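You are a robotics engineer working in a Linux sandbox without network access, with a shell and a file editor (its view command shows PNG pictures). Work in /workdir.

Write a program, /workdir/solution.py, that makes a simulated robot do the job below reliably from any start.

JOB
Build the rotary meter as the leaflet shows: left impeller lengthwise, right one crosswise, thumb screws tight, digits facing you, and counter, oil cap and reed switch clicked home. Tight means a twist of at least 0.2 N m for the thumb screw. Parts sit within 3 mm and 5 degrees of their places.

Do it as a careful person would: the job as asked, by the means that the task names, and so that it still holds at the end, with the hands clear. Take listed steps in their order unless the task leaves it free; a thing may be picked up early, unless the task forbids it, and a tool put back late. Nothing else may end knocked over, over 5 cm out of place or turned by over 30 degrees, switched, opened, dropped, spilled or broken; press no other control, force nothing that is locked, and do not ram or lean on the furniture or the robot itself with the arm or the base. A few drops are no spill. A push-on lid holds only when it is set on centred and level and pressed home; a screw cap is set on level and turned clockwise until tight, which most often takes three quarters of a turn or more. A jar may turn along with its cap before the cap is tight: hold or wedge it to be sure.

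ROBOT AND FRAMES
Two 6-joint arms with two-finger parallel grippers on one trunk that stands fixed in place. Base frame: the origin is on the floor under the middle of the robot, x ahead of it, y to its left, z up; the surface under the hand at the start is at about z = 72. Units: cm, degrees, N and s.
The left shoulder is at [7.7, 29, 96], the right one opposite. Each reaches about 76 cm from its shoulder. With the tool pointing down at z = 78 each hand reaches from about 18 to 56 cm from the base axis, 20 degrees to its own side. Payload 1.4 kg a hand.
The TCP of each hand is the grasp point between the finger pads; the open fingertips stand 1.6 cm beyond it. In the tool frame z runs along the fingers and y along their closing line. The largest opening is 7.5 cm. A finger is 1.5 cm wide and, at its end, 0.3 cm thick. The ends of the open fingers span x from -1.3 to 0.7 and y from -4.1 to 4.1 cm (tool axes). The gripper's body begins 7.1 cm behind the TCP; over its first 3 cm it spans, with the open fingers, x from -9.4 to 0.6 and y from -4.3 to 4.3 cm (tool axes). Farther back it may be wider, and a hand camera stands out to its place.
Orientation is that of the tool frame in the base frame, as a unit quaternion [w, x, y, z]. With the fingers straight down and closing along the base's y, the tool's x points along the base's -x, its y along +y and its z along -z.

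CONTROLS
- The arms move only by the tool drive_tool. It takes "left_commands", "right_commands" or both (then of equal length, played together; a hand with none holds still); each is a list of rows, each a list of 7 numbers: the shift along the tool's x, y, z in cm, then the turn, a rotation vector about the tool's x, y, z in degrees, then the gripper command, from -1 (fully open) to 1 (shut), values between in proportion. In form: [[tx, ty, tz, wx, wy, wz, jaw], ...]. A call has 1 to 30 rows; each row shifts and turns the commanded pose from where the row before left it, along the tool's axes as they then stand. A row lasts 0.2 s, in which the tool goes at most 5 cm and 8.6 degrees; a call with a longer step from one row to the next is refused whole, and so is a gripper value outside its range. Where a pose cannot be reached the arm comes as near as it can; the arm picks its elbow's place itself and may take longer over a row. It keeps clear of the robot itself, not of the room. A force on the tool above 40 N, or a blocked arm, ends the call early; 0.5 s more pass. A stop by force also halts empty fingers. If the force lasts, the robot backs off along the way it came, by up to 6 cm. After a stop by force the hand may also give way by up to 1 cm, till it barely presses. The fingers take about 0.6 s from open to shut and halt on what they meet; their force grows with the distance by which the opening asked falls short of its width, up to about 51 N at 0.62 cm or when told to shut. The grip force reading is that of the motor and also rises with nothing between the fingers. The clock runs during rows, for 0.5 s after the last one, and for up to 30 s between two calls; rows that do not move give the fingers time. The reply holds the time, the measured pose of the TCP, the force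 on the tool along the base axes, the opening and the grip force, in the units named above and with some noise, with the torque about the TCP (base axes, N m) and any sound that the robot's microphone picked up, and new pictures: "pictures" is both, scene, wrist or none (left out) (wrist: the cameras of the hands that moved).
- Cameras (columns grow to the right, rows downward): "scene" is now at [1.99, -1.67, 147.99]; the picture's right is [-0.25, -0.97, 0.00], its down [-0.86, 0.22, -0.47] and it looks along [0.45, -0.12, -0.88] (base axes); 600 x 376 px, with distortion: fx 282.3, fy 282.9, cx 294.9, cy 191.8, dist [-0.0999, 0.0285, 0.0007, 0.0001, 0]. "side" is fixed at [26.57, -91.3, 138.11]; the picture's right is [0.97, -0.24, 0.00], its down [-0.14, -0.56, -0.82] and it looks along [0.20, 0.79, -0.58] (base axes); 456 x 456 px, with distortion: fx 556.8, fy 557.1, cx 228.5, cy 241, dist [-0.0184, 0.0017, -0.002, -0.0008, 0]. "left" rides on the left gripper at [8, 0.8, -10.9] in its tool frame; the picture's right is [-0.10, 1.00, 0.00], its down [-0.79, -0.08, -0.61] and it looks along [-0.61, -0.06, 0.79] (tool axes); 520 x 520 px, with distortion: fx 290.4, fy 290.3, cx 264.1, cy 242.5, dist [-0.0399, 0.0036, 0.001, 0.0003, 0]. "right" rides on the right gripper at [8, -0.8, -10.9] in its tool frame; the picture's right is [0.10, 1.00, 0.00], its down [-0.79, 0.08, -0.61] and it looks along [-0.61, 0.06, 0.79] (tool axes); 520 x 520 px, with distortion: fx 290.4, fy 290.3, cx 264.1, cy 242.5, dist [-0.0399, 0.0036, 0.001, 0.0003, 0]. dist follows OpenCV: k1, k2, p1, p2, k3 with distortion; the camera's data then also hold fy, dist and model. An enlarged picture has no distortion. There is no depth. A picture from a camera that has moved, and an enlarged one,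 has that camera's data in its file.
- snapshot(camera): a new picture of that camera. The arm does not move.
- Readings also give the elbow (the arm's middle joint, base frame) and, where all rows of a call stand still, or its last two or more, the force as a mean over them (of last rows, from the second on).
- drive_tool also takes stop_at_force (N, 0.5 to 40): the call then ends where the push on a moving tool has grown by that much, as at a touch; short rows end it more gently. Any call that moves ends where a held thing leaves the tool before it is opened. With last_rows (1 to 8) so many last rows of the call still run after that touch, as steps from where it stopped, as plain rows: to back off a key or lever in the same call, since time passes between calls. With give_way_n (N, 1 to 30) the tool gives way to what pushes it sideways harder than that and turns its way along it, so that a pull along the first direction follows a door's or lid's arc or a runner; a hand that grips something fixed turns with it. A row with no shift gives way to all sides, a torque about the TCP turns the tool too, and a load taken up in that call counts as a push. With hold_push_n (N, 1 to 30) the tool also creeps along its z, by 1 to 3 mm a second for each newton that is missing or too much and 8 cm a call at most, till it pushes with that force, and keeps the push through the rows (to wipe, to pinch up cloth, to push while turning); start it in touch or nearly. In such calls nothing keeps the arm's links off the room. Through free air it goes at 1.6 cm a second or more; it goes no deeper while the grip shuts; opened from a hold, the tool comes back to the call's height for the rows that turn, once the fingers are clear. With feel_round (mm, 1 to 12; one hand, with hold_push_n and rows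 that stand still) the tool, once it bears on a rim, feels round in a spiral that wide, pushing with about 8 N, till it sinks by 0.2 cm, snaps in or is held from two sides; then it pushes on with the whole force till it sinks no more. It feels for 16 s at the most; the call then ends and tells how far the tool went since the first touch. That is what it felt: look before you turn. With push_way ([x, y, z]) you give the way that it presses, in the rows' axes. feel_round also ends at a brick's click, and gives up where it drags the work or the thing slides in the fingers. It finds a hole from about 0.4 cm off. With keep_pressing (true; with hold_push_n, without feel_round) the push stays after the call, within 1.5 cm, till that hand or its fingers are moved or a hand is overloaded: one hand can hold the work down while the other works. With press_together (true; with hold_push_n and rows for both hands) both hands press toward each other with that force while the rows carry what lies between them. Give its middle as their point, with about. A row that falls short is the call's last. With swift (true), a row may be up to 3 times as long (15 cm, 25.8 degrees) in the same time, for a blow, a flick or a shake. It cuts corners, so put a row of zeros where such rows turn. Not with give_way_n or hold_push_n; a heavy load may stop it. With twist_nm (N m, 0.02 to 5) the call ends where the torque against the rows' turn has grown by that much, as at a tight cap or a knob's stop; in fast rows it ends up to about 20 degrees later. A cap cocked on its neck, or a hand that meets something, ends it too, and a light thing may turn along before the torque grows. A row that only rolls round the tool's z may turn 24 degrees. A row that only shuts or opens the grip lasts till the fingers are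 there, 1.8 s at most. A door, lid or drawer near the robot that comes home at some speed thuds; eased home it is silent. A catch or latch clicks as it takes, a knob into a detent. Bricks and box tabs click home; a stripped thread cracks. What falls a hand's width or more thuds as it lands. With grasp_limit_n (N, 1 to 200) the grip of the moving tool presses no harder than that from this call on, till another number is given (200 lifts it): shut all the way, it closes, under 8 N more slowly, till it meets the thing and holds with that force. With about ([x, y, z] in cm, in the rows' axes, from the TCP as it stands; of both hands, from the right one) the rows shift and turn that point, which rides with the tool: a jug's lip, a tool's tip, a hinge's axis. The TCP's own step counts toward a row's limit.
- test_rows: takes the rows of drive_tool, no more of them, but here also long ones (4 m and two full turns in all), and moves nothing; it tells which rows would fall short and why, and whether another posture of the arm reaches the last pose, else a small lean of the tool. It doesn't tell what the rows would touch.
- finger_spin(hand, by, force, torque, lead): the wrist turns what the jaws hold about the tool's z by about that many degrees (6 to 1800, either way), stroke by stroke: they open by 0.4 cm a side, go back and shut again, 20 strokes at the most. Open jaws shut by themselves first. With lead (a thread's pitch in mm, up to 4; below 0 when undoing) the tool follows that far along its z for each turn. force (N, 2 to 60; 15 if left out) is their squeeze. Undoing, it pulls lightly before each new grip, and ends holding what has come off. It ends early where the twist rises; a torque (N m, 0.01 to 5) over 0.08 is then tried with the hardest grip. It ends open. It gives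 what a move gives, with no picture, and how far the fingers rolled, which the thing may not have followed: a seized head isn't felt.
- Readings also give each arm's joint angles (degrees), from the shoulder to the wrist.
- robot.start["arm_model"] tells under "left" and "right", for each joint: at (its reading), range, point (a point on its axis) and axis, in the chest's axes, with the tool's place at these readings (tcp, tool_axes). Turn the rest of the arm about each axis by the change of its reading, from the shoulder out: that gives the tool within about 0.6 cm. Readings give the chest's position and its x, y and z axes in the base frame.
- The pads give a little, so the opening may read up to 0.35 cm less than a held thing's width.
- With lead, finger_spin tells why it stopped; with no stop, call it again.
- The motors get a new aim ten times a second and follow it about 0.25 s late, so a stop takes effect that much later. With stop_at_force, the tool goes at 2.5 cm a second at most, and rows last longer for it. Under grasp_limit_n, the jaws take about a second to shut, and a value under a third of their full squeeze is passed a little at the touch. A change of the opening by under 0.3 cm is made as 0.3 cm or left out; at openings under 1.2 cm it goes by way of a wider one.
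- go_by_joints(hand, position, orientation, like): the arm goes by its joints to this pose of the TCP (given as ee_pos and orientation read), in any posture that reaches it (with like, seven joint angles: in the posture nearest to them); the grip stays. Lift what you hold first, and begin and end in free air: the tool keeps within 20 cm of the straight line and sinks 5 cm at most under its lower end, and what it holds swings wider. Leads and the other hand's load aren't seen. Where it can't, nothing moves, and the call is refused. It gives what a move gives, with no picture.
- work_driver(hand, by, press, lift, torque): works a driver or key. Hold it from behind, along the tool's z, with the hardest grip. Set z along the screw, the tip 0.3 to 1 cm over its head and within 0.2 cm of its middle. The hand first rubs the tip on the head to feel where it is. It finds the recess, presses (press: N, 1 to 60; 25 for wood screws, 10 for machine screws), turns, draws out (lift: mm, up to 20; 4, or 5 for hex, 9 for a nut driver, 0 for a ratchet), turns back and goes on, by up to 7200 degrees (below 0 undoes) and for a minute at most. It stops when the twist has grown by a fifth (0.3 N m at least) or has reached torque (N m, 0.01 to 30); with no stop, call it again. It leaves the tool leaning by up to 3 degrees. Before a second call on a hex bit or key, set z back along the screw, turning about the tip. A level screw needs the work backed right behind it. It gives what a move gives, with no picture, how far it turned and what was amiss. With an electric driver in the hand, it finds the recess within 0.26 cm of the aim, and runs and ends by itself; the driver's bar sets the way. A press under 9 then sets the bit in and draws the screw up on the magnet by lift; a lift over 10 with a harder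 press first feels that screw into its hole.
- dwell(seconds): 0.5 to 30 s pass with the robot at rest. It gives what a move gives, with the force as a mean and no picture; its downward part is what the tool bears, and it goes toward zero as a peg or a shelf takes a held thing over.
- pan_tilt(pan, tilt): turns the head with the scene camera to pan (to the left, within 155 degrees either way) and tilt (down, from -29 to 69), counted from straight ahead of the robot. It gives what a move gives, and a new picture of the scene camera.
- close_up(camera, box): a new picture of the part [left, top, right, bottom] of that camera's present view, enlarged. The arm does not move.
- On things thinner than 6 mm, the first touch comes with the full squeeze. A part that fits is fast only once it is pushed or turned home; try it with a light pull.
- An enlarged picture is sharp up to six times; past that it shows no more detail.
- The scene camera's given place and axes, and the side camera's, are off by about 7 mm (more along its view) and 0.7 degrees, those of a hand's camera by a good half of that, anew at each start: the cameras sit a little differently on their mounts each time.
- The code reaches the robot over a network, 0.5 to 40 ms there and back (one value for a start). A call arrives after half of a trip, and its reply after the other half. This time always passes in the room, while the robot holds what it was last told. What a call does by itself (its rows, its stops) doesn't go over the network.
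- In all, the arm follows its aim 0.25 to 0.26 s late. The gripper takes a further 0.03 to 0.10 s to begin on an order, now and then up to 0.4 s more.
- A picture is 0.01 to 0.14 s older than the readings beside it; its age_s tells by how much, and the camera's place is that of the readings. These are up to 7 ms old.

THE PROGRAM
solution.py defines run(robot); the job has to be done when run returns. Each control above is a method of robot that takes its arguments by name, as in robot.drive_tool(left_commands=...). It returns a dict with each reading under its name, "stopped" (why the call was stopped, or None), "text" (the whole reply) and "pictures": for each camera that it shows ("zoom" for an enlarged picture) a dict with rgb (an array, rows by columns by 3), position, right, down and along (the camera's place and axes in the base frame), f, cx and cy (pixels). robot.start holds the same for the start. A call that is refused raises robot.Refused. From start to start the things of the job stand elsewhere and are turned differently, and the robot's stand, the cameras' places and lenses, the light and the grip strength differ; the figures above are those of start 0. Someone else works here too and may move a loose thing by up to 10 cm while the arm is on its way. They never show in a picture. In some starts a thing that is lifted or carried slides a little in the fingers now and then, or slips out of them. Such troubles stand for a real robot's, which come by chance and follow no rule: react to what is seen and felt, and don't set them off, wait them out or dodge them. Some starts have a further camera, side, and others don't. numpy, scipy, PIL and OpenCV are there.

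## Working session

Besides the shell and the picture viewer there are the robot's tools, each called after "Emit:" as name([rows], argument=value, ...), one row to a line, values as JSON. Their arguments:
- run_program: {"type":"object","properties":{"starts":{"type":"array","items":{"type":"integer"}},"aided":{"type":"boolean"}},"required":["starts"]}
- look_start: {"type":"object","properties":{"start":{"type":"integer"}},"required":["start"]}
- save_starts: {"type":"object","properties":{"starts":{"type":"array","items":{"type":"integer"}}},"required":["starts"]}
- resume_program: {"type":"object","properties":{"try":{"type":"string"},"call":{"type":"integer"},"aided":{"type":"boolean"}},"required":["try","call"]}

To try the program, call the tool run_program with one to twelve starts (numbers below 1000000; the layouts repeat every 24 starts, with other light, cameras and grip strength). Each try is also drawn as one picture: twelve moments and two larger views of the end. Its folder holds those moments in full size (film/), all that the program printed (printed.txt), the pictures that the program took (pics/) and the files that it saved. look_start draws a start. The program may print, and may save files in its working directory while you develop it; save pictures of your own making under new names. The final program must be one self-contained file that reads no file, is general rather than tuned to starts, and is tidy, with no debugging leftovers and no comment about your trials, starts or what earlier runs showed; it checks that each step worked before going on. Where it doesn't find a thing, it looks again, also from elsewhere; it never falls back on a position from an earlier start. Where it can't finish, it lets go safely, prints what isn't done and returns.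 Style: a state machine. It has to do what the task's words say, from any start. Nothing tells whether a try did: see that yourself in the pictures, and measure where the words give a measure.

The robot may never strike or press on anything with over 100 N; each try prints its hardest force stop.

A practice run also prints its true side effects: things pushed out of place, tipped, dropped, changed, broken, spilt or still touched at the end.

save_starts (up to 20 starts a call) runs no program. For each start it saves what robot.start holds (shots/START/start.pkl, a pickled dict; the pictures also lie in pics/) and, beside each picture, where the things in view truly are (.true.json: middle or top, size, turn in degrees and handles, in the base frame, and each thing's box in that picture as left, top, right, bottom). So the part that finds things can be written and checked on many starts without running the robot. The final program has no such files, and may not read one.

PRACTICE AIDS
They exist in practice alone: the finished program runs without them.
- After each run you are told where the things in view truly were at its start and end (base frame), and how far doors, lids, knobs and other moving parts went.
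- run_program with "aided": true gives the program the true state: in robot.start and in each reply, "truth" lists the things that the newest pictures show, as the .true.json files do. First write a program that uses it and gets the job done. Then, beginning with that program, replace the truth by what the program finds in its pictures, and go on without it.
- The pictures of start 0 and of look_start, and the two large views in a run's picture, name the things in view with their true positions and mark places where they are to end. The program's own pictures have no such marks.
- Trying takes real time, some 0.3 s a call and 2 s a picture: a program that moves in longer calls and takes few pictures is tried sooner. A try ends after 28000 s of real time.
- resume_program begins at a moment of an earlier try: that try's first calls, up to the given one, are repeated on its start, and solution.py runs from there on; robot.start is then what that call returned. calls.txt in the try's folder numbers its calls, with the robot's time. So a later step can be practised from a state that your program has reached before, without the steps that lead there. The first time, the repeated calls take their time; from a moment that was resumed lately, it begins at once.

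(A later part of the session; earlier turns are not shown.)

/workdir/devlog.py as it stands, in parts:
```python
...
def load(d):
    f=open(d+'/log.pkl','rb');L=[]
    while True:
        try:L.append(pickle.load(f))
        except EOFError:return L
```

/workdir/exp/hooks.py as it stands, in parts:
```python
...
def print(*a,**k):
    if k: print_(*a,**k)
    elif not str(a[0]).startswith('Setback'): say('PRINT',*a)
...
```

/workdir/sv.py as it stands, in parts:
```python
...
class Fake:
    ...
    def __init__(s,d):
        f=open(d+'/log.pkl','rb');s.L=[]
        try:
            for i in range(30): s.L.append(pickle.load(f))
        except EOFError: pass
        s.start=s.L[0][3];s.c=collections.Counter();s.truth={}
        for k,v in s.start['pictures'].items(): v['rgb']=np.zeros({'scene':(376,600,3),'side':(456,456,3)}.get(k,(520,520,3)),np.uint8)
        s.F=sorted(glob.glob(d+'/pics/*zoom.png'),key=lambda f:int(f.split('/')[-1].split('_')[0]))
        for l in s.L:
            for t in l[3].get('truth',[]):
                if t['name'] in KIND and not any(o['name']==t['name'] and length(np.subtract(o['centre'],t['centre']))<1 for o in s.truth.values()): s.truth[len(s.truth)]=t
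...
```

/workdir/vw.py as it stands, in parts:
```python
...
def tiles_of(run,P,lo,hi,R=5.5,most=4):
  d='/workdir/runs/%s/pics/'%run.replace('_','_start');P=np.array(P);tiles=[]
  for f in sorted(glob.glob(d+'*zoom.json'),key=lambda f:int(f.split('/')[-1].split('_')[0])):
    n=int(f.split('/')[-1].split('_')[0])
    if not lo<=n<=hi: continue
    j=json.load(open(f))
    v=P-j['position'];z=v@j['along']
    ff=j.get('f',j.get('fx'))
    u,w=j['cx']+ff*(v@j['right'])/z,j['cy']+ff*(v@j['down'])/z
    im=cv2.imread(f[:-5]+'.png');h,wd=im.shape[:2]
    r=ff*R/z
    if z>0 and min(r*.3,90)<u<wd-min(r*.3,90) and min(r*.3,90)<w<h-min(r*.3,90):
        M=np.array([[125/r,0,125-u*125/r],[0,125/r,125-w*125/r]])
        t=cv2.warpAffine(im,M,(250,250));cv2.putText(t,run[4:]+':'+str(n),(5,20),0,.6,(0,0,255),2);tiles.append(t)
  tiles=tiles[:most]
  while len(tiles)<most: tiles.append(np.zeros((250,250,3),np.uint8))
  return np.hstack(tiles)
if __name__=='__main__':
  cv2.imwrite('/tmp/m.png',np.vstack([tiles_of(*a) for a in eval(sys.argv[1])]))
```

```bash
cd /workdir; cat src/e_picture.py
```

```text
# ---------------------------------------------------------------------------
# Pictures, and fitting the edges of a shape to them
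# ---------------------------------------------------------------------------

def stated_camera(data):
    axes = np.array([data["right"], data["down"], data["along"]]).T
    return pose(data["position"], Rotation.from_matrix(axes).as_matrix())


def stitched(tiles):
    """One large picture out of enlarged parts of the same view."""
    f = tiles[0]["f"]
    boxes = np.array([(np.array([[0, 0], np.subtract(tile["rgb"].shape[1::-1], 1)])
                       - [tile["cx"], tile["cy"]]) * f / tile["f"] for tile in tiles])
    origin = boxes[:, 0].min(0)
    size = (boxes[:, 1].max(0) - origin).astype(int)
    rgb = np.zeros((size[1], size[0], 3), np.uint8)
    for tile, box in zip(tiles, boxes):
        warp = np.c_[np.eye(2) * f / tile["f"], box[0] - origin]
        cv2.warpAffine(np.ascontiguousarray(tile["rgb"]), warp, tuple(size), rgb,
                       borderMode=cv2.BORDER_TRANSPARENT)
    return dict(tiles[0], rgb=rgb, cx=-origin[0], cy=-origin[1])


class Picture:
    """An enlarged, and so undistorted, picture. Points are given in the camera's frame."""

    DIRECTIONS, FARTHEST_SHIFT = 12, 260
    VIVID = np.eye(3) - (1 - 3 ** -0.5) / 3     # lets a change of colour count more than one of light

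    def __init__(self, data):
        self.rgb = np.asarray(data["rgb"])
        self.f = data["f"]
        self.centre = np.array([data["cx"], data["cy"]])
        self.size = np.array(self.rgb.shape[1::-1])
        self.tone = np.log(self.rgb.astype(np.float32) + 30)
        self.brightness = np.percentile(self.tone[::8, ::8], 60)
        self._smooth, self._maps = {}, {}

    def project(self, points):
        return self.centre + self.f * points[..., :2] / np.maximum(points[..., 2:], 0.1)

    def rays(self, pixels):
        return unit(np.concatenate([(pixels - self.centre) / self.f, np.ones_like(pixels[..., :1])], -1))

    def holds(self, pixels, border=2):
        return ((pixels >= border) & (pixels <= self.size - 1 - border)).all(-1)

    def outline(self, frame, points, directions):
        """Pixels of edge points of a shape at a frame, and the edges' normals in the picture."""
        pixels = self.project(apply(frame, points))
        tangent = unit(self.project(apply(frame, points + 0.01 * directions)) - pixels)
        return pixels, tangent[..., ::-1] * [1, -1]

    def _blurred(self, grain):
        return cv2.GaussianBlur(cv2.transform(self.tone, self.VIVID), (0, 0), 0.7 * grain)

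    def smooth(self, grain):
        if grain not in self._smooth:
            self._smooth[grain] = self._blurred(grain)
        return self._smooth[grain]

    def _slope_products(self, grain):
        tone = self._blurred(grain)[::grain, ::grain]
        slopes = [cv2.Sobel(tone, cv2.CV_32F, *order, scale=1 / 8) for order in ((1, 0), (0, 1))]
        return [np.einsum("ijk,ijk->ij", *pair) for pair in itertools.combinations_with_replacement(slopes, 2)]

    def edge_maps(self, grain):
        """For each direction of the normal, how much every grain-th pixel looks like such an edge (0 to 100)."""
        if grain not in self._maps:
            xx, xy, yy = self._slope_products(grain)
            peak = (xx + yy) / 2 + np.hypot((xx - yy) / 2, xy) + 1e-12
            ridge = 100 * np.sqrt(peak) / (np.sqrt(cv2.dilate(peak, np.ones((3, 3), np.uint8))) + 0.025)
            angles = np.linspace(0, np.pi, self.DIRECTIONS, endpoint=False, dtype=np.float32)
            shares = ((c * c * xx + 2 * c * s * xy + s * s * yy) / peak for c, s in zip(np.cos(angles), np.sin(angles)))
            self._maps[grain] = np.array([(share * share * share * ridge).astype(np.uint8) for share in shares])
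        return self._maps[grain]

    def direction_bins(self, normals):
        angles = np.arctan2(normals[..., 1], normals[..., 0])
        return np.round(angles * self.DIRECTIONS / np.pi).astype(int) % self.DIRECTIONS

    def shares(self, normals):
        """Weights for the points of an outline, by which its long straight parts don't outvote the rest."""
        bins = self.direction_bins(normals)
        counts = np.bincount(bins, minlength=self.DIRECTIONS)
        weights = (np.roll(counts, 1) + counts + np.roll(counts, -1))[bins] ** -0.5
        return weights / weights.sum()

    def best_shifts(self, pixels, normals, reach, grain, count):
        """The shifts of an outline, within reach pixels, that put it best onto edges, and their scores."""
        span = int(min(reach, self.FARTHEST_SHIFT) / grain) + 1
        maps = self.edge_maps(grain)
        places = np.round(np.clip(pixels, -self.size / 2, 1.5 * self.size) / grain).astype(int)
        low, high = places.min(0) - span, places.max(0) + span + 1
        window = np.full((self.DIRECTIONS, *(high - low)[::-1]), 15, np.uint8)
        (left, top), (right, bottom) = np.clip([low, high], 0, maps.shape[:0:-1])
        if left < right and top < bottom:
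            window[:, top - low[1]:bottom - low[1], left - low[0]:right - low[0]] = maps[:, top:bottom, left:right]
        total = np.zeros((2 * span + 1, 2 * span + 1), np.float32)
        bins, shares = self.direction_bins(normals), np.float32(self.shares(normals))
        for (u, v), k, share in zip(places - span - low, bins, shares):
            total += share * window[k, v:v + 2 * span + 1, u:u + 2 * span + 1]
        rows, columns = np.nonzero((total == cv2.dilate(total, np.ones((5, 5), np.uint8)))
                                   & (total >= 0.7 * total.max()))
        order = np.argsort(-total[rows, columns])[:count]
        return (np.c_[columns, rows][order] - span) * float(grain), total[rows, columns][order]

    def has_colour(self, colour, tones):
        """Whether tones have a colour; darkness counts from the picture's usual brightness."""
        weights, least = colour
        return (tones - self.brightness) @ weights > least

    def tinted_share(self, kind, frame, screens):
        """The least share, over a part's tints, of visible points at which the picture has their colour."""
        least = 1.0
        for colour, points in kind.tints:
            facing = seen = apply(frame, points[~kind.shape.hides(inverse(frame)[:3, 3], points, -0.04)])
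            for shape, place in screens:
                seen = seen[~shape.hides(inverse(place)[:3, 3], apply(inverse(place), seen), 0)]
            pixels = self.project(seen)
            columns, rows = pixels[self.holds(pixels)].round().astype(int).T
            least = min(least, self.has_colour(colour, self.tone[rows, columns]).sum()
                        / max(len(rows), 0.7 * len(facing), 1))
        return least

    def nearest_edges(self, pixels, normals, spread):
        """Along each normal, the way in pixels to the likeliest edge, and how clear it is (0 to 1)."""
        grain = 1 if spread < 4 else 2 if spread < 10 else 4
        steps = np.arange(-int(2.5 * spread / grain) - 3, int(2.5 * spread / grain) + 4) * grain
        tone = 0
        for aside in (-1.5, 0, 1.5):
            base = pixels + aside * grain * normals[:, ::-1] * [1, -1]
            grid = (base[:, None] + steps[:, None] * normals[:, None]).astype(np.float32)
            tone = tone + cv2.remap(self.smooth(grain), grid, None, cv2.INTER_LINEAR,
                                    borderMode=cv2.BORDER_REPLICATE) / 3
        slope = length(tone[:, 2:] - tone[:, :-2]) / 2
        before, middle, after = slope[:, :-2], slope[:, 1:-1], slope[:, 2:]
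        places = steps[2:-2] + grain * np.clip(
            0.5 * (after - before) / np.maximum(2 * middle - before - after, 1e-6), -0.5, 0.5)
        clear = np.where((middle >= before) & (middle > after), middle ** 2 / (middle ** 2 + 0.015 ** 2), 0)
        best = (clear * middle ** 0.3 * np.exp(-0.5 * (places / spread) ** 2)).argmax(1)
        rows = np.arange(len(pixels))
        return places[rows, best], clear[rows, best]

    def sensitivity(self, frame, points, normals):
        """Pixels along each normal per nudge of the shape in its own frame."""
        seen = apply(frame, points)
        pull = np.c_[normals, -(normals * seen[:, :2]).sum(1) / seen[:, 2]] * self.f / seen[:, 2:]
        pull = pull @ frame[:3, :3]
        return np.c_[pull, np.cross(points, pull)]


def screens_before(shape, frame, others):
    """Those (shape, frame) pairs that lie near the line of sight to a shape at a frame."""
    sight = unit(apply(frame, shape.middle))
    return [(other, place) for other, place in others
            if length(np.cross(apply(place, other.middle), sight)) < shape.radius + other.radius]


class Fit:
    """The pose of a shape in a camera's frame, from an expected pose and its covariance.

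    screens lists the (shape, frame) pairs that may hide it. match is the share of its visible
    edges that the picture bears out, and information what the picture tells about the pose.
    """

    FEWEST_POINTS = 14

    def __init__(self, picture, shape, expected, covariance, screens=(), spins=(0,)):
        self.picture, self.shape, self.expected, self.screens = picture, shape, expected, screens
        self.stiffness = np.linalg.inv(covariance + 1e-8 * np.eye(6))
        self.frame, self.match, self.count, self.information = expected, 0.0, 0, np.zeros((6, 6))
        self.merit = -np.inf
        self.scale = picture.f / max(length(apply(expected, shape.corners.mean(0))), 1)
        for spin in spins:
            for frame, spread in self._first_guesses(expected @ turn("z", spin), covariance):
                self._refine(frame, spread)

    @property
    def surprise(self):
        """How many standard deviations the pose lies from the expected one."""
        return self._surprise(self.frame)

    def _surprise(self, frame):
        step = step_of(inverse(self.expected) @ frame)
        return np.sqrt(step @ self.stiffness @ step)

    def _edges(self, frame):
        points, directions = self.shape.visible_edges(inverse(frame)[:3, 3])
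        seen = apply(frame, points)
        shown = self.picture.holds(self.picture.project(seen))
        seen -= 0.2 * unit(seen)
        for shape, place in self.screens:
            local = inverse(place)
            shown[shown] = ~shape.hides(local[:3, 3], apply(local, seen[shown]), 0.04)
        return points[shown], directions[shown]

    def _first_guesses(self, frame, covariance):
        """Poses to refine, found by sliding outlines over the picture, with their doubt in pixels.

        Where the pose is very doubtful, outlines are drawn for a grid of poses: along the two ways that slide
        the outline, and the two that bend it most.
        """
        picture = self.picture
        points, directions = self._edges(frame)
        if len(points) < self.FEWEST_POINTS:
            return []
        self.count = max(self.count, len(points))
        pixels, normals = picture.outline(frame, points, directions)
        slide = np.array([picture.sensitivity(frame, points, np.tile(axis, (len(points), 1))).mean(0)
                          for axis in np.eye(2)])
        root = np.linalg.cholesky(covariance + 1e-9 * np.eye(6))
        _, slides, axes = np.linalg.svd(slide @ root)
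        sliding, others = np.split(axes @ root.T, [2])
        rows = picture.sensitivity(frame, points, normals) / np.sqrt(len(points))
        _, bends, axes = np.linalg.svd(rows @ others.T, full_matrices=False)
        ways = np.vstack([sliding, axes[:2] @ others])
        strides = np.maximum(np.r_[80 / slides, 4.5 / bends[:2]], (1.7, 1.7, 1, 1))
        reach = min(3.5, 0.6 * strides[0]) * slides[0] + 3
        bending = min(length(bends), 0.8 * strides[2] * bends[0])
        grain = int(np.clip(min(0.7 * bending, np.ptp(pixels, axis=0).max() / 30), 1 + (reach > 80), 8))
        grid = [mix for mix in np.array(list(itertools.product(range(-3, 4), repeat=4))) * strides
                if mix @ mix < 3.8 ** 2]
        every = 1 + 2 * (len(grid) * len(points) > 20000)
        guesses = []
        for mix in grid:
            trial = frame @ nudge(mix @ ways)
            outline = picture.outline(trial, points[::every], directions[::every])
            guesses += [(score, trial, move) for move, score in zip(*picture.best_shifts(*outline, reach, grain, 4))]
        gain = sliding.T @ np.linalg.inv(slide @ sliding.T)
        return [(trial @ nudge(gain @ move), np.clip(bending, 1.5 * grain, 3 * grain))
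                for _, trial, move in sorted(guesses, key=lambda guess: -guess[0])[:4 + 2 * (len(grid) > 1)]]

    def _refine(self, frame, spread):
        picture = self.picture
        finest = max(0.8, 0.012 * self.scale)
        for k, blur in enumerate(np.r_[np.geomspace(max(spread, finest), finest, 8), finest, finest]):
            if k % 3 == 0:
                points, directions = self._edges(frame)
                if len(points) < self.FEWEST_POINTS:
                    return
            pixels, normals = picture.outline(frame, points, directions)
            misses, clear = picture.nearest_edges(pixels, normals, 1.3 * blur)
            rows = picture.sensitivity(frame, points, normals)
            strayed = step_of(inverse(self.expected) @ frame)
            step = np.zeros(6)
            for _ in range(3):
                weights = clear / (1 + ((misses - rows @ step) / blur) ** 2) ** 2 / blur ** 2
                information = rows.T @ (weights[:, None] * rows)
                step = np.linalg.solve(information + self.stiffness,
                                       rows.T @ (weights * misses) - self.stiffness @ strayed)
            frame = frame @ nudge(step)
        support = clear * np.exp(-0.5 * ((misses - rows @ step) / finest) ** 2)
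        match = support @ picture.shares(normals) * min(1, len(points) / (0.7 * self.count))
        merit = match - 0.004 * self._surprise(frame) ** 2
        if merit > self.merit:
            self.frame, self.match, self.merit = frame, match, merit
            self.information = information * min(1, 100 / len(points))


Find = collections.namedtuple("Find", "score frame rest")


def best_first(finds):
    return sorted(finds, key=lambda find: -find.score)


@dataclass
class Patch:
    """A level patch on which a part may rest in some ways, turned by some degrees or else by any."""

    middle: tuple
    reach: tuple
    rests: tuple = (STANDING,)
    yaws: range = None

    @property
    def corners(self):
        return self.middle + np.array(list(itertools.product((-1, 0, 1), (-1, 0, 1), (0, 1)))) * (*self.reach, 5)

    def holds(self, point, border=0.0):
        return (abs(np.subtract(point, self.middle)[:2]) <= np.add(self.reach, border)).all()

    def cells(self, size):
        counts = np.ceil(2 * np.array(self.reach) / size)
        xs, ys = ((np.arange(count) + 0.5 - count / 2) * size for count in counts)
        return [np.add(self.middle, (x, y, 0)) for x in xs for y in ys]


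class Search:
    """Looks for a kind of part all over a patch. view is the patch's frame in that of the camera."""

    CELL_ANGLE, ROUGH_GUESSES, FINE_GUESSES, FITS, LEAST_MERIT = 0.13, 2000, 150, 14, 0.41

    def __init__(self, picture, view, kind, screens=()):
        self.picture, self.view, self.kind, self.shape, self.screens = picture, view, kind, kind.shape, screens
        self.eye = inverse(view)[:3, 3]

    def finds(self, patch, allowed=bool):
        """All that looks like the part and is allowed, the best first."""
        rough = filter(allowed, best_first(self._guesses(patch))[:self.ROUGH_GUESSES])
        rough = (guess for rank, guess in enumerate(rough) if rank < 25 or self._tinted(self.view @ guess.frame) > 0.45)
        tried, found = [], []
        for _, frame, rest in best_first(map(self._sharpened, itertools.islice(rough, self.FINE_GUESSES))):
            if len(tried) < self.FITS and not any(self._alike(frame, other) for other in tried):
                tried.append(frame)
                fit = Fit(self.picture, self.shape, self.view @ frame, rest.covariance(0.3, 4),
                          self._screens_of(self.view @ frame), self.kind.spins)
                if fit.merit > self.LEAST_MERIT and self._shows_enough(fit) and self._tinted(fit.frame) > 0.6:
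                    found.append(Find((fit.merit - 0.3) * np.sqrt(fit.count), inverse(self.view) @ fit.frame, rest))
        return best_first(found)

    def _alike(self, frame, other):
        gap = gap_between(frame @ pose(self.shape.middle), other @ pose(self.shape.middle))
        return length(gap[:3]) < 0.3 and length(gap[3:]) < 5 * DEG

    def _shows_enough(self, fit):
        return fit.count > 0.35 * len(self.shape.visible_edges(inverse(fit.frame)[:3, 3])[0])

    def _tinted(self, frame):
        return self.picture.tinted_share(self.kind, frame, self._screens_of(frame))

    def _screens_of(self, frame):
        return screens_before(self.shape, frame, self.screens)

    def _scale(self, point):
        """Pixels per cm at a point."""
        return self.picture.f / max(apply(self.view, point)[2], 1)

    def _grain(self, point, fineness):
        return int(np.clip(self._scale(point) * self.shape.radius / fineness, 1, 12))

    def _guesses(self, patch):
        kind = self.kind
        size = self.CELL_ANGLE * length(self.eye - patch.middle)
        reach = min(0.65 * size, 1.3 * max(patch.reach))
        for cell, rest in itertools.product(patch.cells(size), patch.rests):
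            if self._worth_a_look(cell + kind.shape.middle, reach + kind.shape.radius):
                folds = 1 if rest.lying else kind.folds
                yaws = np.array(patch.yaws or range(0, 360 // folds, 10)) * DEG if folds else kind.spins
                for frame in turn("z", yaws) @ rest.frame:
                    frame[:3, 3] += cell - apply(frame, kind.shape.middle) * [1, 1, 0]
                    yield from (guess for guess in self._slid(frame, rest, reach, self._grain(cell, 16))
                                if patch.holds(apply(guess.frame, kind.shape.middle)))

    def _sharpened(self, guess):
        middle = apply(guess.frame, self.shape.middle)
        yaws = np.array((-3.3, 0, 3.3)) * DEG if guess.rest.lying or self.kind.folds else self.kind.spins
        finer = [found for frame in pose(middle) @ turn("z", yaws) @ pose(-middle) @ guess.frame
                 for found in self._slid(frame, guess.rest, 0.12 * self.shape.radius, self._grain(middle, 34))]
        score, frame, rest = best_first(finer)[0]
        return Find(score * min(self._tinted(self.view @ frame), 0.9), frame, rest)

    def _worth_a_look(self, point, reach):
        pixel, reach = self.picture.project(apply(self.view, point)), reach * self._scale(point)
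        (left, top), (right, bottom) = np.clip([pixel - reach, pixel + reach], 0, self.picture.size).astype(int)
        if left == right or top == bottom:
            return False
        tones = cv2.blur(self.picture.tone[top:bottom, left:right], (5, 5))[::2, ::2]
        return all(self.picture.has_colour(colour, tones).any() for colour, _ in self.kind.tints)

    def _slid(self, frame, rest, reach, grain):
        """The best places, within reach, to which a frame slides on its level."""
        points, directions = self.shape.visible_edges(apply(inverse(frame), self.eye))
        every = 1 + 2 * (len(points) // 160)
        pixels, normals = self.picture.outline(self.view @ frame, points[::every], directions[::every])
        middle = apply(frame, points.mean(0))
        shifts, scores = self.picture.best_shifts(pixels, normals, reach * self._scale(middle), grain, 3)
        rays = self.picture.rays(self.picture.project(apply(self.view, middle)) + shifts) @ self.view[:3, :3]
        places = self.eye + rays * (middle[2] - self.eye[2]) / np.minimum(rays[:, 2:], -1e-3)
        return [Find(score, pose(place - middle) @ frame, rest) for score, place in zip(scores, places)]
```

View /workdir/runs/032_start131/film.png

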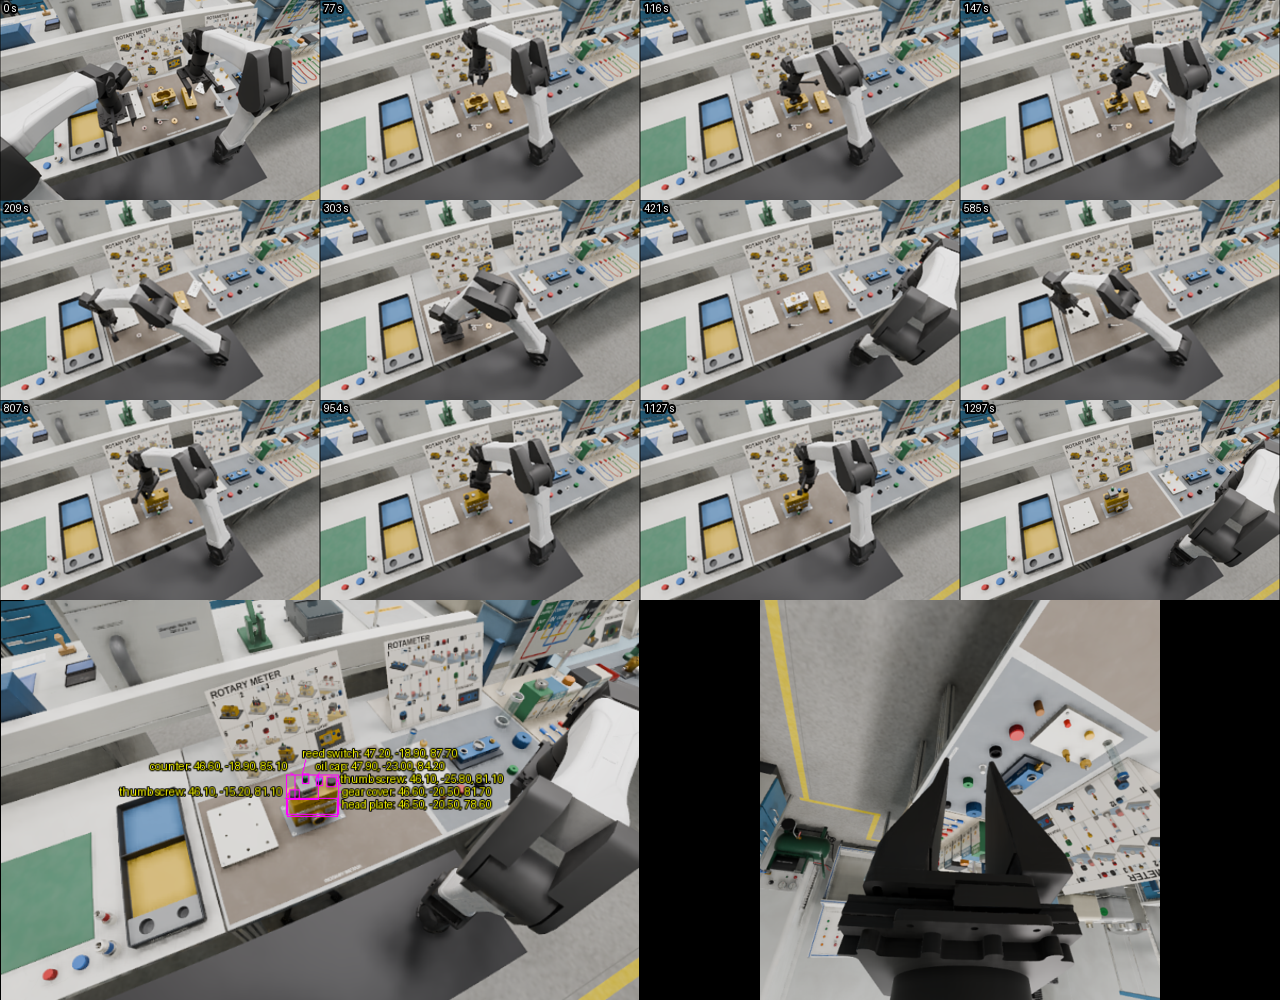

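```bash
cd /workdir; cat > cs.py <<'E'
# contact sheet: run lo hi [step]
import glob,json,numpy as np,cv2,sys
run,lo,hi=sys.argv[1],int(sys.argv[2]),int(sys.argv[3]); step=int(sys.argv[4]) if len(sys.argv)>4 else 1
S=int(sys.argv[5]) if len(sys.argv)>5 else 160
d='/workdir/runs/%s/pics/'%run.replace('_','_start');tiles=[]
fs=[f for f in sorted(glob.glob(d+'*zoom.png'),key=lambda f:int(f.split('/')[-1].split('_')[0])) if lo<=int(f.split('/')[-1].split('_')[0])<=hi][::step]
for f in fs:
    im=cv2.imread(f);s=S/max(im.shape[:2]);im=cv2.resize(im,None,fx=s,fy=s,interpolation=cv2.INTER_AREA)
    t=np.zeros((S,S,3),np.uint8);t[:im.shape[0],:im.shape[1]]=im[:S,:S]
    cv2.putText(t,f.split('/')[-1].split('_')[0],(3,16),0,.55,(0,0,255),2);tiles.append(t)
n=1280//S
while len(tiles)%n: tiles.append(np.zeros((S,S,3),np.uint8))
cv2.imwrite('/tmp/m.png',np.vstack([np.hstack(tiles[i:i+n]) for i in range(0,len(tiles),n)]))
E
ls runs/032_start131/pics | tail -3; ./py cs.py 032_131 112 159
```

```text
691_zoom.png
692_zoom.json
692_zoom.png
```

View /tmp/m.png

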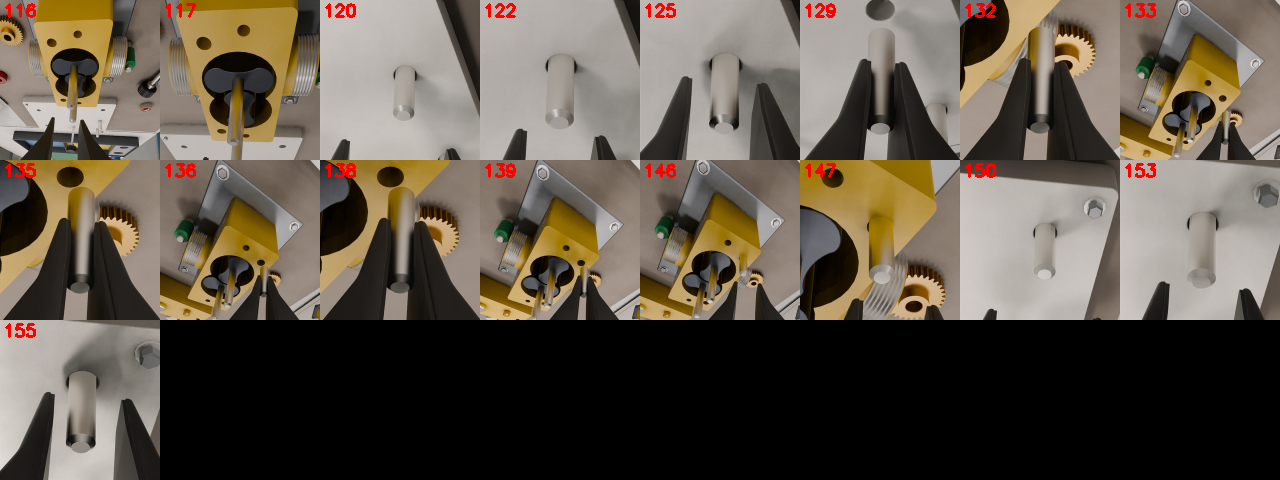

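```bash
cd /workdir; ./py cs.py 032_131 270 400
```

```text
(no output)
```

View /tmp/m.png

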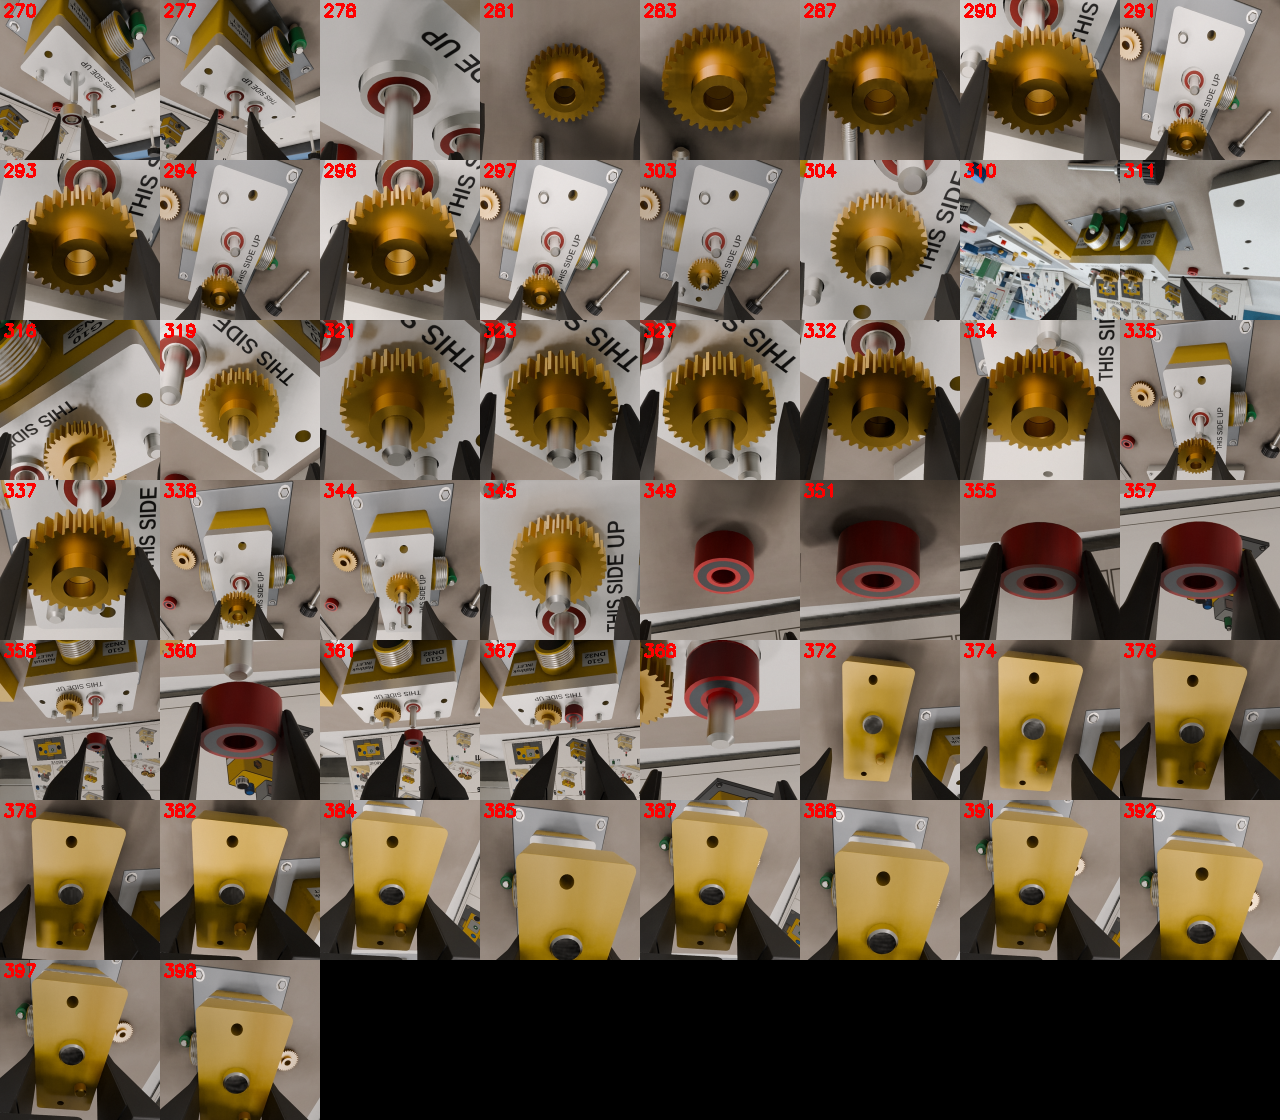

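```bash
cd /workdir; ls runs/032_start123/pics | sort -n | tail -1; ./py cs.py 032_123 640 1100 1 128; cp /tmp/m.png /tmp/m2.png
```

```text
881_zoom.png
```

View /tmp/m2.png

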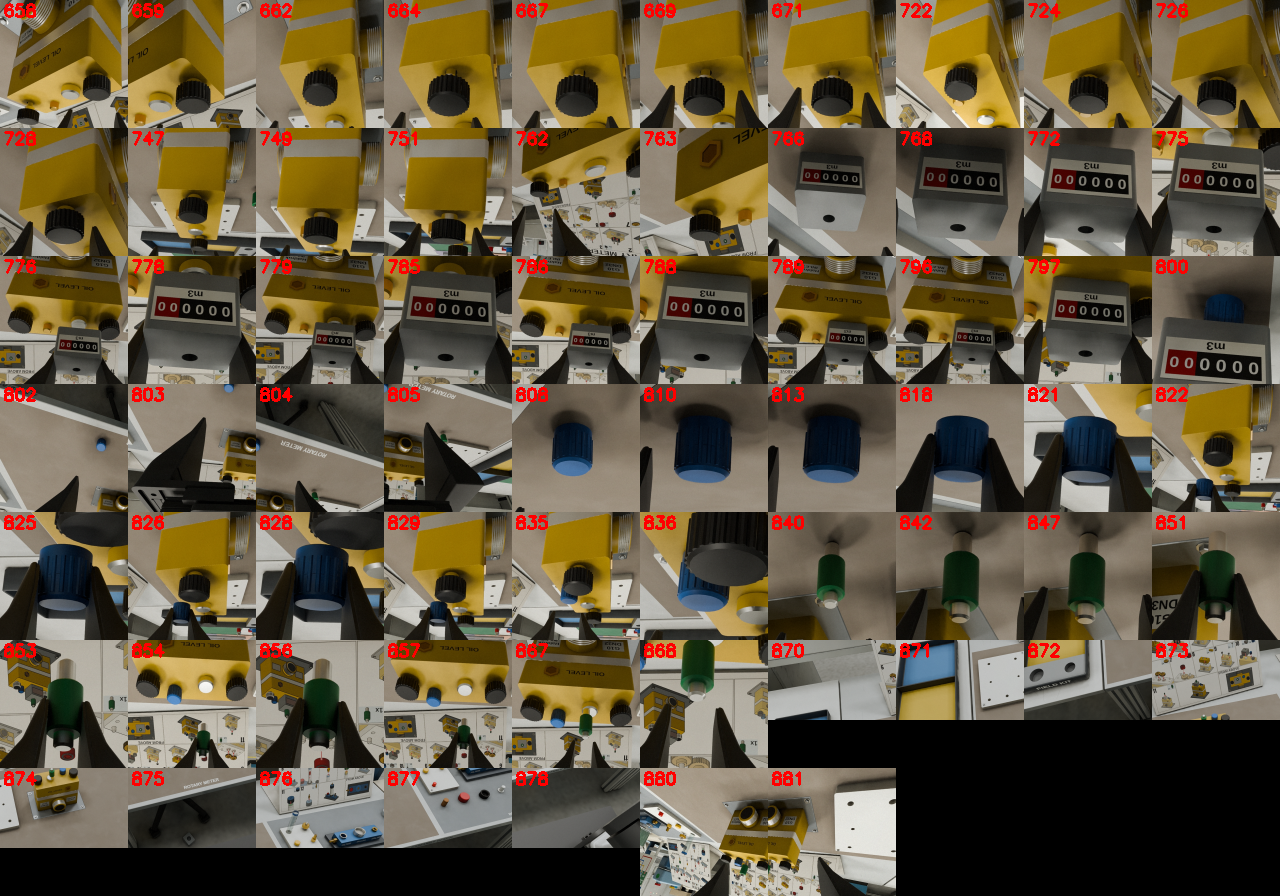

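```bash
cd /workdir; cat src/g_arm.py; grep -n close_up runs/032_start123/calls.txt | tail -52 | head -18; 
```

```text
# ---------------------------------------------------------------------------
# Driving an arm whose soft joints trail their aims by a band of friction
# ---------------------------------------------------------------------------

class Mishap(Exception):
    """A step did not work as it should."""


class Stopped(Mishap):
    """A move ended early."""


def eased(count):
    """Shares of a way, from just after 0 to 1, with a soft start and end."""
    return (1 - np.cos(np.linspace(0, np.pi, int(count) + 2)[1:])) / 2


def between(start, end, shares):
    gap = gap_between(start, end)
    return np.array([pose(start[:3, 3] + share * gap[:3], nudge(share * gap)[:3, :3] @ start[:3, :3])
                     for share in shares])


class Arm:
    """q holds the joints as the motors read them; joints and pose are where they are believed to be.

    Each joint is off by an unknown angle. The tool's place is read nearly right in the usual posture, so the
    whole linkage is taken to be off by what makes up for those angles there.
    """

    HALF_BAND = np.array([0.5, 1.97, 0.85, 1.11, 1.25, 0.88]) * DEG
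    SAG = np.array([0.0, -0.36, -0.15, -0.18, 0.0, 0.0]) * DEG
    LEARNING = np.array([0.3, 0.25, 0.2, 0.6, 0.6, 0.6])
    USUAL_POSTURE = np.array([0, 33, 104, 43, 0, 0]) * DEG
    OFFSETS = np.diag((np.array([0.6, 0.7, 0.8, 3, 2.7, 2.7]) * DEG) ** 2)
    USUAL_REACH, BAND_PER_REACH, FLEX = 46.6, 0.016, 0.07
    BACKLASH = np.array([0.06, 0, 0, 0, 0.06, 0.05]) * DEG
    STIFFNESS = np.array([8000, 8000, 8000, 1000, 1000, 1000])       # N cm per radian
    MOST_STRAIN = 9.5 * DEG
    PLAY = np.diag((np.array([0.1, 0.12, 0.15, 0.2, 0.15, 0.2]) * DEG) ** 2)
    ROW_SHIFT, ROW_TURN, MOST_ROWS = 4.9, 8.4 * DEG, 30

    def __init__(self, robot, side, belief):
        self.robot, self.side, self.belief = robot, side, belief
        self.linkage, self.nominal = Linkage(robot.start, side), Linkage(robot.start, side)
        self.reply = robot.start
        self.q = self.aim = self.resting = self._read_joints()
        self.parking = np.array([-70 * self.linkage.mirror, -18, 110, 70, 0, 0]) * DEG
        self.forward = np.zeros(6, int)     # the way that each joint went last
        self.learned = np.zeros((2, 6))     # what each joint lags beyond the usual, backward and forward
        self.jaw = self.last_jaw = -1.0
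        self.held = None
        self.adrift = True                  # the commanded pose may differ from the aim
        self.heard_click = False
        self.offsets, self.play, self.stand = np.zeros(6), np.zeros(6), self.nominal.base
        self.offset_slot = belief.add(self.OFFSETS, self.offsets.__iadd__)
        self.stand_slot = belief.add(doubt(0.12, 0), self._move_base)
        self.play_slot = belief.add(self.PLAY, self.play.__iadd__)
        mount = inverse(self.linkage.tool(self.q)) @ stated_camera(robot.start["pictures"][side])
        self.camera = Camera(robot, side, belief, mount, doubt((0.35, 0.35, 0.45), 0.4), self)
        self.fingers = Thing(belief, Kind("fingers", fingers_shape(WIDEST)))
        self.fingers.put(np.eye(4), doubt(0.01, 0.05), self)

    def _move_base(self, change):
        self.stand = self.stand + change[:3]
        read, true = self.nominal.tool([self.USUAL_POSTURE, self.USUAL_POSTURE + self.offsets])[:, :3, 3]
        self.linkage.base = self.stand + read - true

    def reading(self, name):
        return self.reply[f"{self.side}_{name}"]

    def _read_joints(self):
        """The joint readings, refined by the finer reading of the tool's position."""
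        q = self.nominal.from_reading(self.reading("joint angles"))
        rows = self.nominal.jacobian(q)[:3]
        miss = self.reading("ee_pos") - self.nominal.tool(q)[:3, 3]
        return q + rows.T @ np.linalg.solve(rows @ rows.T + 400 * np.eye(3), miss)

    @property
    def width(self):
        return self.reading("width")

    @property
    def joints(self):
        slack = self.FLEX * (self.aim - self.q - self.SAG) + self.BACKLASH * (2 * self.forward - 1)
        return self.q + self.offsets + self.play - slack

    @property
    def pose(self):
        return self.linkage.tool(self.joints)

    def jacobian(self):
        rows = np.zeros((6, len(self.belief.covariance)))
        rows[:, self.offset_slot] = rows[:, self.play_slot] = self.linkage.jacobian(
            self.joints, inverse(self.pose)[:3, 3])
        rows[:3, self.offset_slot] -= self.nominal.jacobian(self.USUAL_POSTURE + self.offsets)[:3]
        rows[:3, self.stand_slot] = np.eye(3, 6)
        return rows

    def margin(self, tools):
        """How far the joints can turn, from some tool poses, till they end or the hand meets the robot."""
        q, hand = self.linkage.joints(tools), Hand(WIDEST, self.linkage.mirror)
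        read = self.nominal.tool(q - self.offsets)
        deck = length(np.maximum(apply(read, np.vstack([hand.tips, hand.corners]))[..., ::2] - DECK_EDGE, 0))
        room = np.minimum(deck.min(1) - 2, length(apply(read, hand.camera[:3, 3]) - self.nominal.base) - 10)
        return np.min([self.linkage.margin(q), self.linkage.margin(q - self.offsets) + 2 * DEG, room / 10], 0)

    def _half_band(self, q):
        reach = length(self.linkage.frames(q)[4][:2, 3] - self.linkage.base[:2])
        return self.HALF_BAND * [1, 1 + self.BAND_PER_REACH * (reach - self.USUAL_REACH), 1, 1, 1, 1]

    def _strain(self, q, point, forces):
        """By how much the aims must lead the joints for a point of the tool to exert a force."""
        return forces @ self.linkage.jacobian(q, point)[..., :3, :] / self.STIFFNESS

    def strength(self, q, point):
        """How hard a point of the tool can push down before the arm counts as blocked."""
        return self.MOST_STRAIN / abs(self._strain(q, point, UP)).max(-1)

    def _sag(self, q):
        return self.SAG + self._strain(q, PINCH, UP * (self.held.kind.weight if self.held else 0))

    def note(self, reply):
        self.reply, before = reply, self.q
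        self.q = self._read_joints()
        kept = np.exp(-np.sqrt(max(abs(self.q - before).max() - 0.1 * DEG, 0) / (40 * DEG)))
        self.belief.reset(self.play_slot, self.PLAY, kept)
        self.play *= kept
        self.learned *= np.sqrt(kept)
        self.fingers.shape = fingers_shape(self.width)
        self.heard_click |= bool(re.search("heard:.*(snap|click)", reply["text"]))

    def send(self, aims, strained=False, jaw_delay=0, **options):
        """Commands a row of joint aims. The joints that it leaves strained will rest where they get to."""
        aims = np.clip(aims, self.linkage.LOW - self.linkage.BEYOND, self.linkage.HIGH + self.linkage.BEYOND)
        places = [self.linkage.tool(self.aim)]
        for goal in self.linkage.tool(aims):
            gap = gap_between(places[-1], goal)
            parts = 1 + int(max(length(gap[:3]) / self.ROW_SHIFT, length(gap[3:]) / self.ROW_TURN))
            places.extend(between(places[-1], goal, np.arange(1, parts + 1) / parts))
        steps = [step_of(inverse(a) @ b) for a, b in zip(places, places[1:])]
        jaws, self.last_jaw = [self.last_jaw] * jaw_delay + [self.jaw] * len(steps), self.jaw
        rows = [np.r_[step[:3], step[3:] / DEG, jaw].tolist() for step, jaw in zip(steps, jaws)]
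        for first in range(0, len(rows), self.MOST_ROWS):
            commands = {f"{self.side}_commands": rows[first:first + self.MOST_ROWS]}
            self.note(self.robot.drive_tool(**commands, **options))
            if self.reply["stopped"] or "out of reach" in self.reply["text"]:
                self.aim, self.resting, self.adrift = self.q, self.q, True
                raise Stopped(f"the {self.side} arm was stopped: {self.reply['stopped'] or 'out of reach'}")
        self.aim, self.resting = aims[-1], np.where(strained, self.q, self.resting)

    def anchor(self):
        """Makes sure of the commanded pose; where that is refused, a little farther out and up."""
        for away in (0, 2, 5):
            tool = shift(away, 0, away) @ self.nominal.tool(self.q + self._sag(self.q))
            aim = np.clip(self.nominal.joints(tool), self.nominal.LOW, self.nominal.HIGH)
            tool = self.nominal.tool(aim)
            quaternion = np.roll(Rotation.from_matrix(tool[:3, :3]).as_quat(), 1).tolist()
            with contextlib.suppress(self.robot.Refused):
                self.note(self.robot.go_by_joints(hand=self.side, position=tool[:3, 3].tolist(), orientation=quaternion,
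                                                  like=list(self.reading("joint angles"))))
                self.aim, self.resting, self.adrift = aim, aim - self._sag(aim), False
                return

    def follow(self, path, rest=2, free=True, **options):
        """Takes the joints along a path, each led by its lag.

        In free air the lags are then learned anew and taken off, so that no joint creeps on.
        """
        if self.adrift:
            self.anchor()
        start, reached, aim, aims = self.q, self.joints, self.aim, []
        joints, asked = np.arange(6), np.zeros(6, bool)
        for goal in path:
            moves = abs(goal - reached) > 0.06 * DEG
            self.forward = np.where(moves, goal > reached, self.forward)
            way, sag = 2 * self.forward - 1, self._sag(goal)
            lag = sag + way * self._half_band(goal) + self.learned[self.forward, joints]
            aim = np.where(moves, goal - self.offsets - self.play + lag + way * self.BACKLASH, aim)
            reached, asked = np.where(moves, goal, reached), asked | moves
            aims.append(aim)
        meant = self.resting = np.where(asked, aim - lag, self.resting)
        self.send(aims + [aim] * rest + [meant + sag] * free, asked & (not free), **options)
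        if free and rest:
            gains = self.LEARNING * asked * np.where(abs(meant - start) < 8 * DEG, 1, 0.3)
            self.learned[self.forward, joints] += gains * np.clip(meant - self.q, -0.6 * DEG, 0.6 * DEG)
            self.learned = np.clip(self.learned, -0.7 * DEG, 0.7 * DEG)

    def ease(self, *goals, pace=0.9, **options):
        """Makes a short move through some joint positions, at so many degrees a row."""
        stops = [self.joints, *goals]
        self.follow([a + share * (b - a) for a, b in zip(stops, stops[1:])
                     for share in eased(1 + abs(b - a).max() / (pace * DEG))], **options)

    def press(self, force, point, shake=0.0):
        """Pushes down with a point of the tool, with so many newtons; shake pushes sideways, round and back."""
        angles = abs(np.linspace(-2 * np.pi, 2 * np.pi, 17))
        shares = np.r_[0.2, 0.4, 0.6, 0.8, np.ones(len(angles) * bool(shake) + 3)]
        forces = -force * np.outer(shares, UP)
        if shake:
            forces[4:-3, :2] = shake * np.c_[np.cos(angles), np.sin(angles)]
        strain, band = self._strain(self.joints, point, forces), self._half_band(self.q)
        self.send(self.q + self._sag(self.q) + strain + band * np.tanh(strain / (0.5 * band)), strained=True)

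    def relax(self):
        slack = self.resting + self._sag(self.q)
        self.send(np.linspace(self.aim, slack, 3 + int(abs(slack - self.aim).max() / (1.5 * DEG)))[1:])

    def open_to(self, width):
        """Sets the opening that the next rows will ask for."""
        self.jaw = float(1 - 2 * np.clip(width / WIDEST, 0, 1))

    def work_fingers(self, width, **options):
        self.open_to(width)
        self.send([self.resting + self._sag(self.q)] * 5, **options)


class Descent:
    """Short moves of a point of the tool along the plumb line over its goal.

    Swing and elbow break loose with a jerk. They are set once, and the rest is left to the shoulder and
    the wrist. goal is a function that gives the tool's pose at the goal, as it is believed at the time.
    For empty fingers of which one overhangs the other, the line leans with them.
    """

    def __init__(self, arm, goal, point, roll=False):
        self.arm, self.goal, self.point = arm, goal, point
        self.fine = [1, 3, 4, 5] if roll else [1, 3, 4]
        across = goal()[:3, 1] * (not arm.held)
        self.way = (UP - across[2] * across) / (1 - across[2] ** 2)

    def _miss(self, q, height=0.0):
        return gap_between(self.arm.linkage.tool(q) @ pose(self.point),
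                           pose(height * self.way) @ self.goal() @ pose(self.point))

    def _solve(self, q, height, used):
        q = np.array(q)
        weights = np.r_[1, 1, 1, np.multiply((1, 1, 2), 5 in used)]
        for _ in range(4):
            rows = weights[:, None] * self.arm.linkage.jacobian(q, self.point)[:, used]
            q[used] += np.linalg.lstsq(rows, weights * self._miss(q, height), rcond=None)[0]
        return q

    @property
    def height(self):
        return -self._miss(self.arm.joints)[2]

    def ideal(self, height, level=0.0):
        """Joints at a height, with swing and elbow as they should be at a level."""
        return self._solve(self.arm.linkage.joints(pose(level * self.way) @ self.goal()), height, self.fine)

    def plumb(self, height):
        """Joints at a height, with swing and elbow as they are."""
        return self._solve(self.arm.joints, height, self.fine)

    def dipped(self, height):
        """Joints at a height that is reached by the shoulder alone."""
        return self._solve(self.arm.joints, height, [1])

    def square(self, height, level, degrees):
        """Sets swing and elbow, at a height, so that the tool will be turned right at a level."""
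        for _ in range(3):
            miss = self._miss(self.plumb(level))[3:] / DEG
            if length(miss[:2]) < degrees and abs(miss[2]) < 4 * degrees:
                break
            self.arm.ease(self.ideal(height, level))

    def line_up(self, level, above, look, tolerance, *via):
        """Goes so far above a level that the shoulder alone will take the point down onto the line there."""
        start = self._solve(self.plumb(level), level + above, [1])
        self.arm.ease(*via, start)
        if not 0.2 * above < self.height - level < above + 0.5:
            self.arm.ease(start)
        for count in range(3):
            look()
            if not self.trim(level, tolerance * (1 + 0.3 * count), 5 - count):
                break

    def trim(self, level, tolerance, tries):
        """Corrects the lining up by the wrist. Tells whether that was needed."""
        for count in range(tries):
            wanted, now = self.plumb(level), self.arm.joints
            if length(self._miss(self.dipped(level), level)[:3]) < tolerance and abs(wanted[5] - now[5]) < 0.6 * DEG:
                return count > 0
            wanted[1] = now[1]
            self.arm.follow([wanted])
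        return True


709:709 1519.1 s close_up
712:712 1524.1 s close_up
714:714 1527.4 s close_up
718:718 1533.7 s close_up
720:720 1539.1 s close_up
721:721 1539.6 s close_up
723:723 1541.7 s close_up
724:724 1541.7 s close_up
730:730 1548.5 s close_up
731:731 1548.5 s close_up
733:733 1550.6 s close_up
734:734 1550.7 s close_up
741:741 1562.5 s close_up
742:742 1562.6 s close_up
745:745 1569.0 s close_up
747:747 1574.1 s close_up
748:748 1574.1 s close_up
749:749 1574.2 s close_up
```

```bash
cd /workdir; ./py cs.py 032_123 785 800 1 320; for n in 778 785 788 796 797 800; do python3 -c "
import json;j=json.load(open('runs/032_start123/pics/${n}_zoom.json'));print($n,j['position'],j['along'])"; done
```

```text
778 [44.67, -14.65, 94.71] [0.8873, 0.037, -0.4598]
785 [44.55, -14.64, 94.79] [0.8825, 0.0412, -0.4687]
788 [44.63, -14.61, 93.51] [0.8722, 0.033, -0.4881]
796 [44.52, -14.9, 93.48] [0.8751, 0.0349, -0.4826]
797 [44.52, -14.9, 93.48] [0.8751, 0.0348, -0.4826]
800 [34.95, -37.18, 80.45] [0.1372, 0.9687, -0.2069]
```

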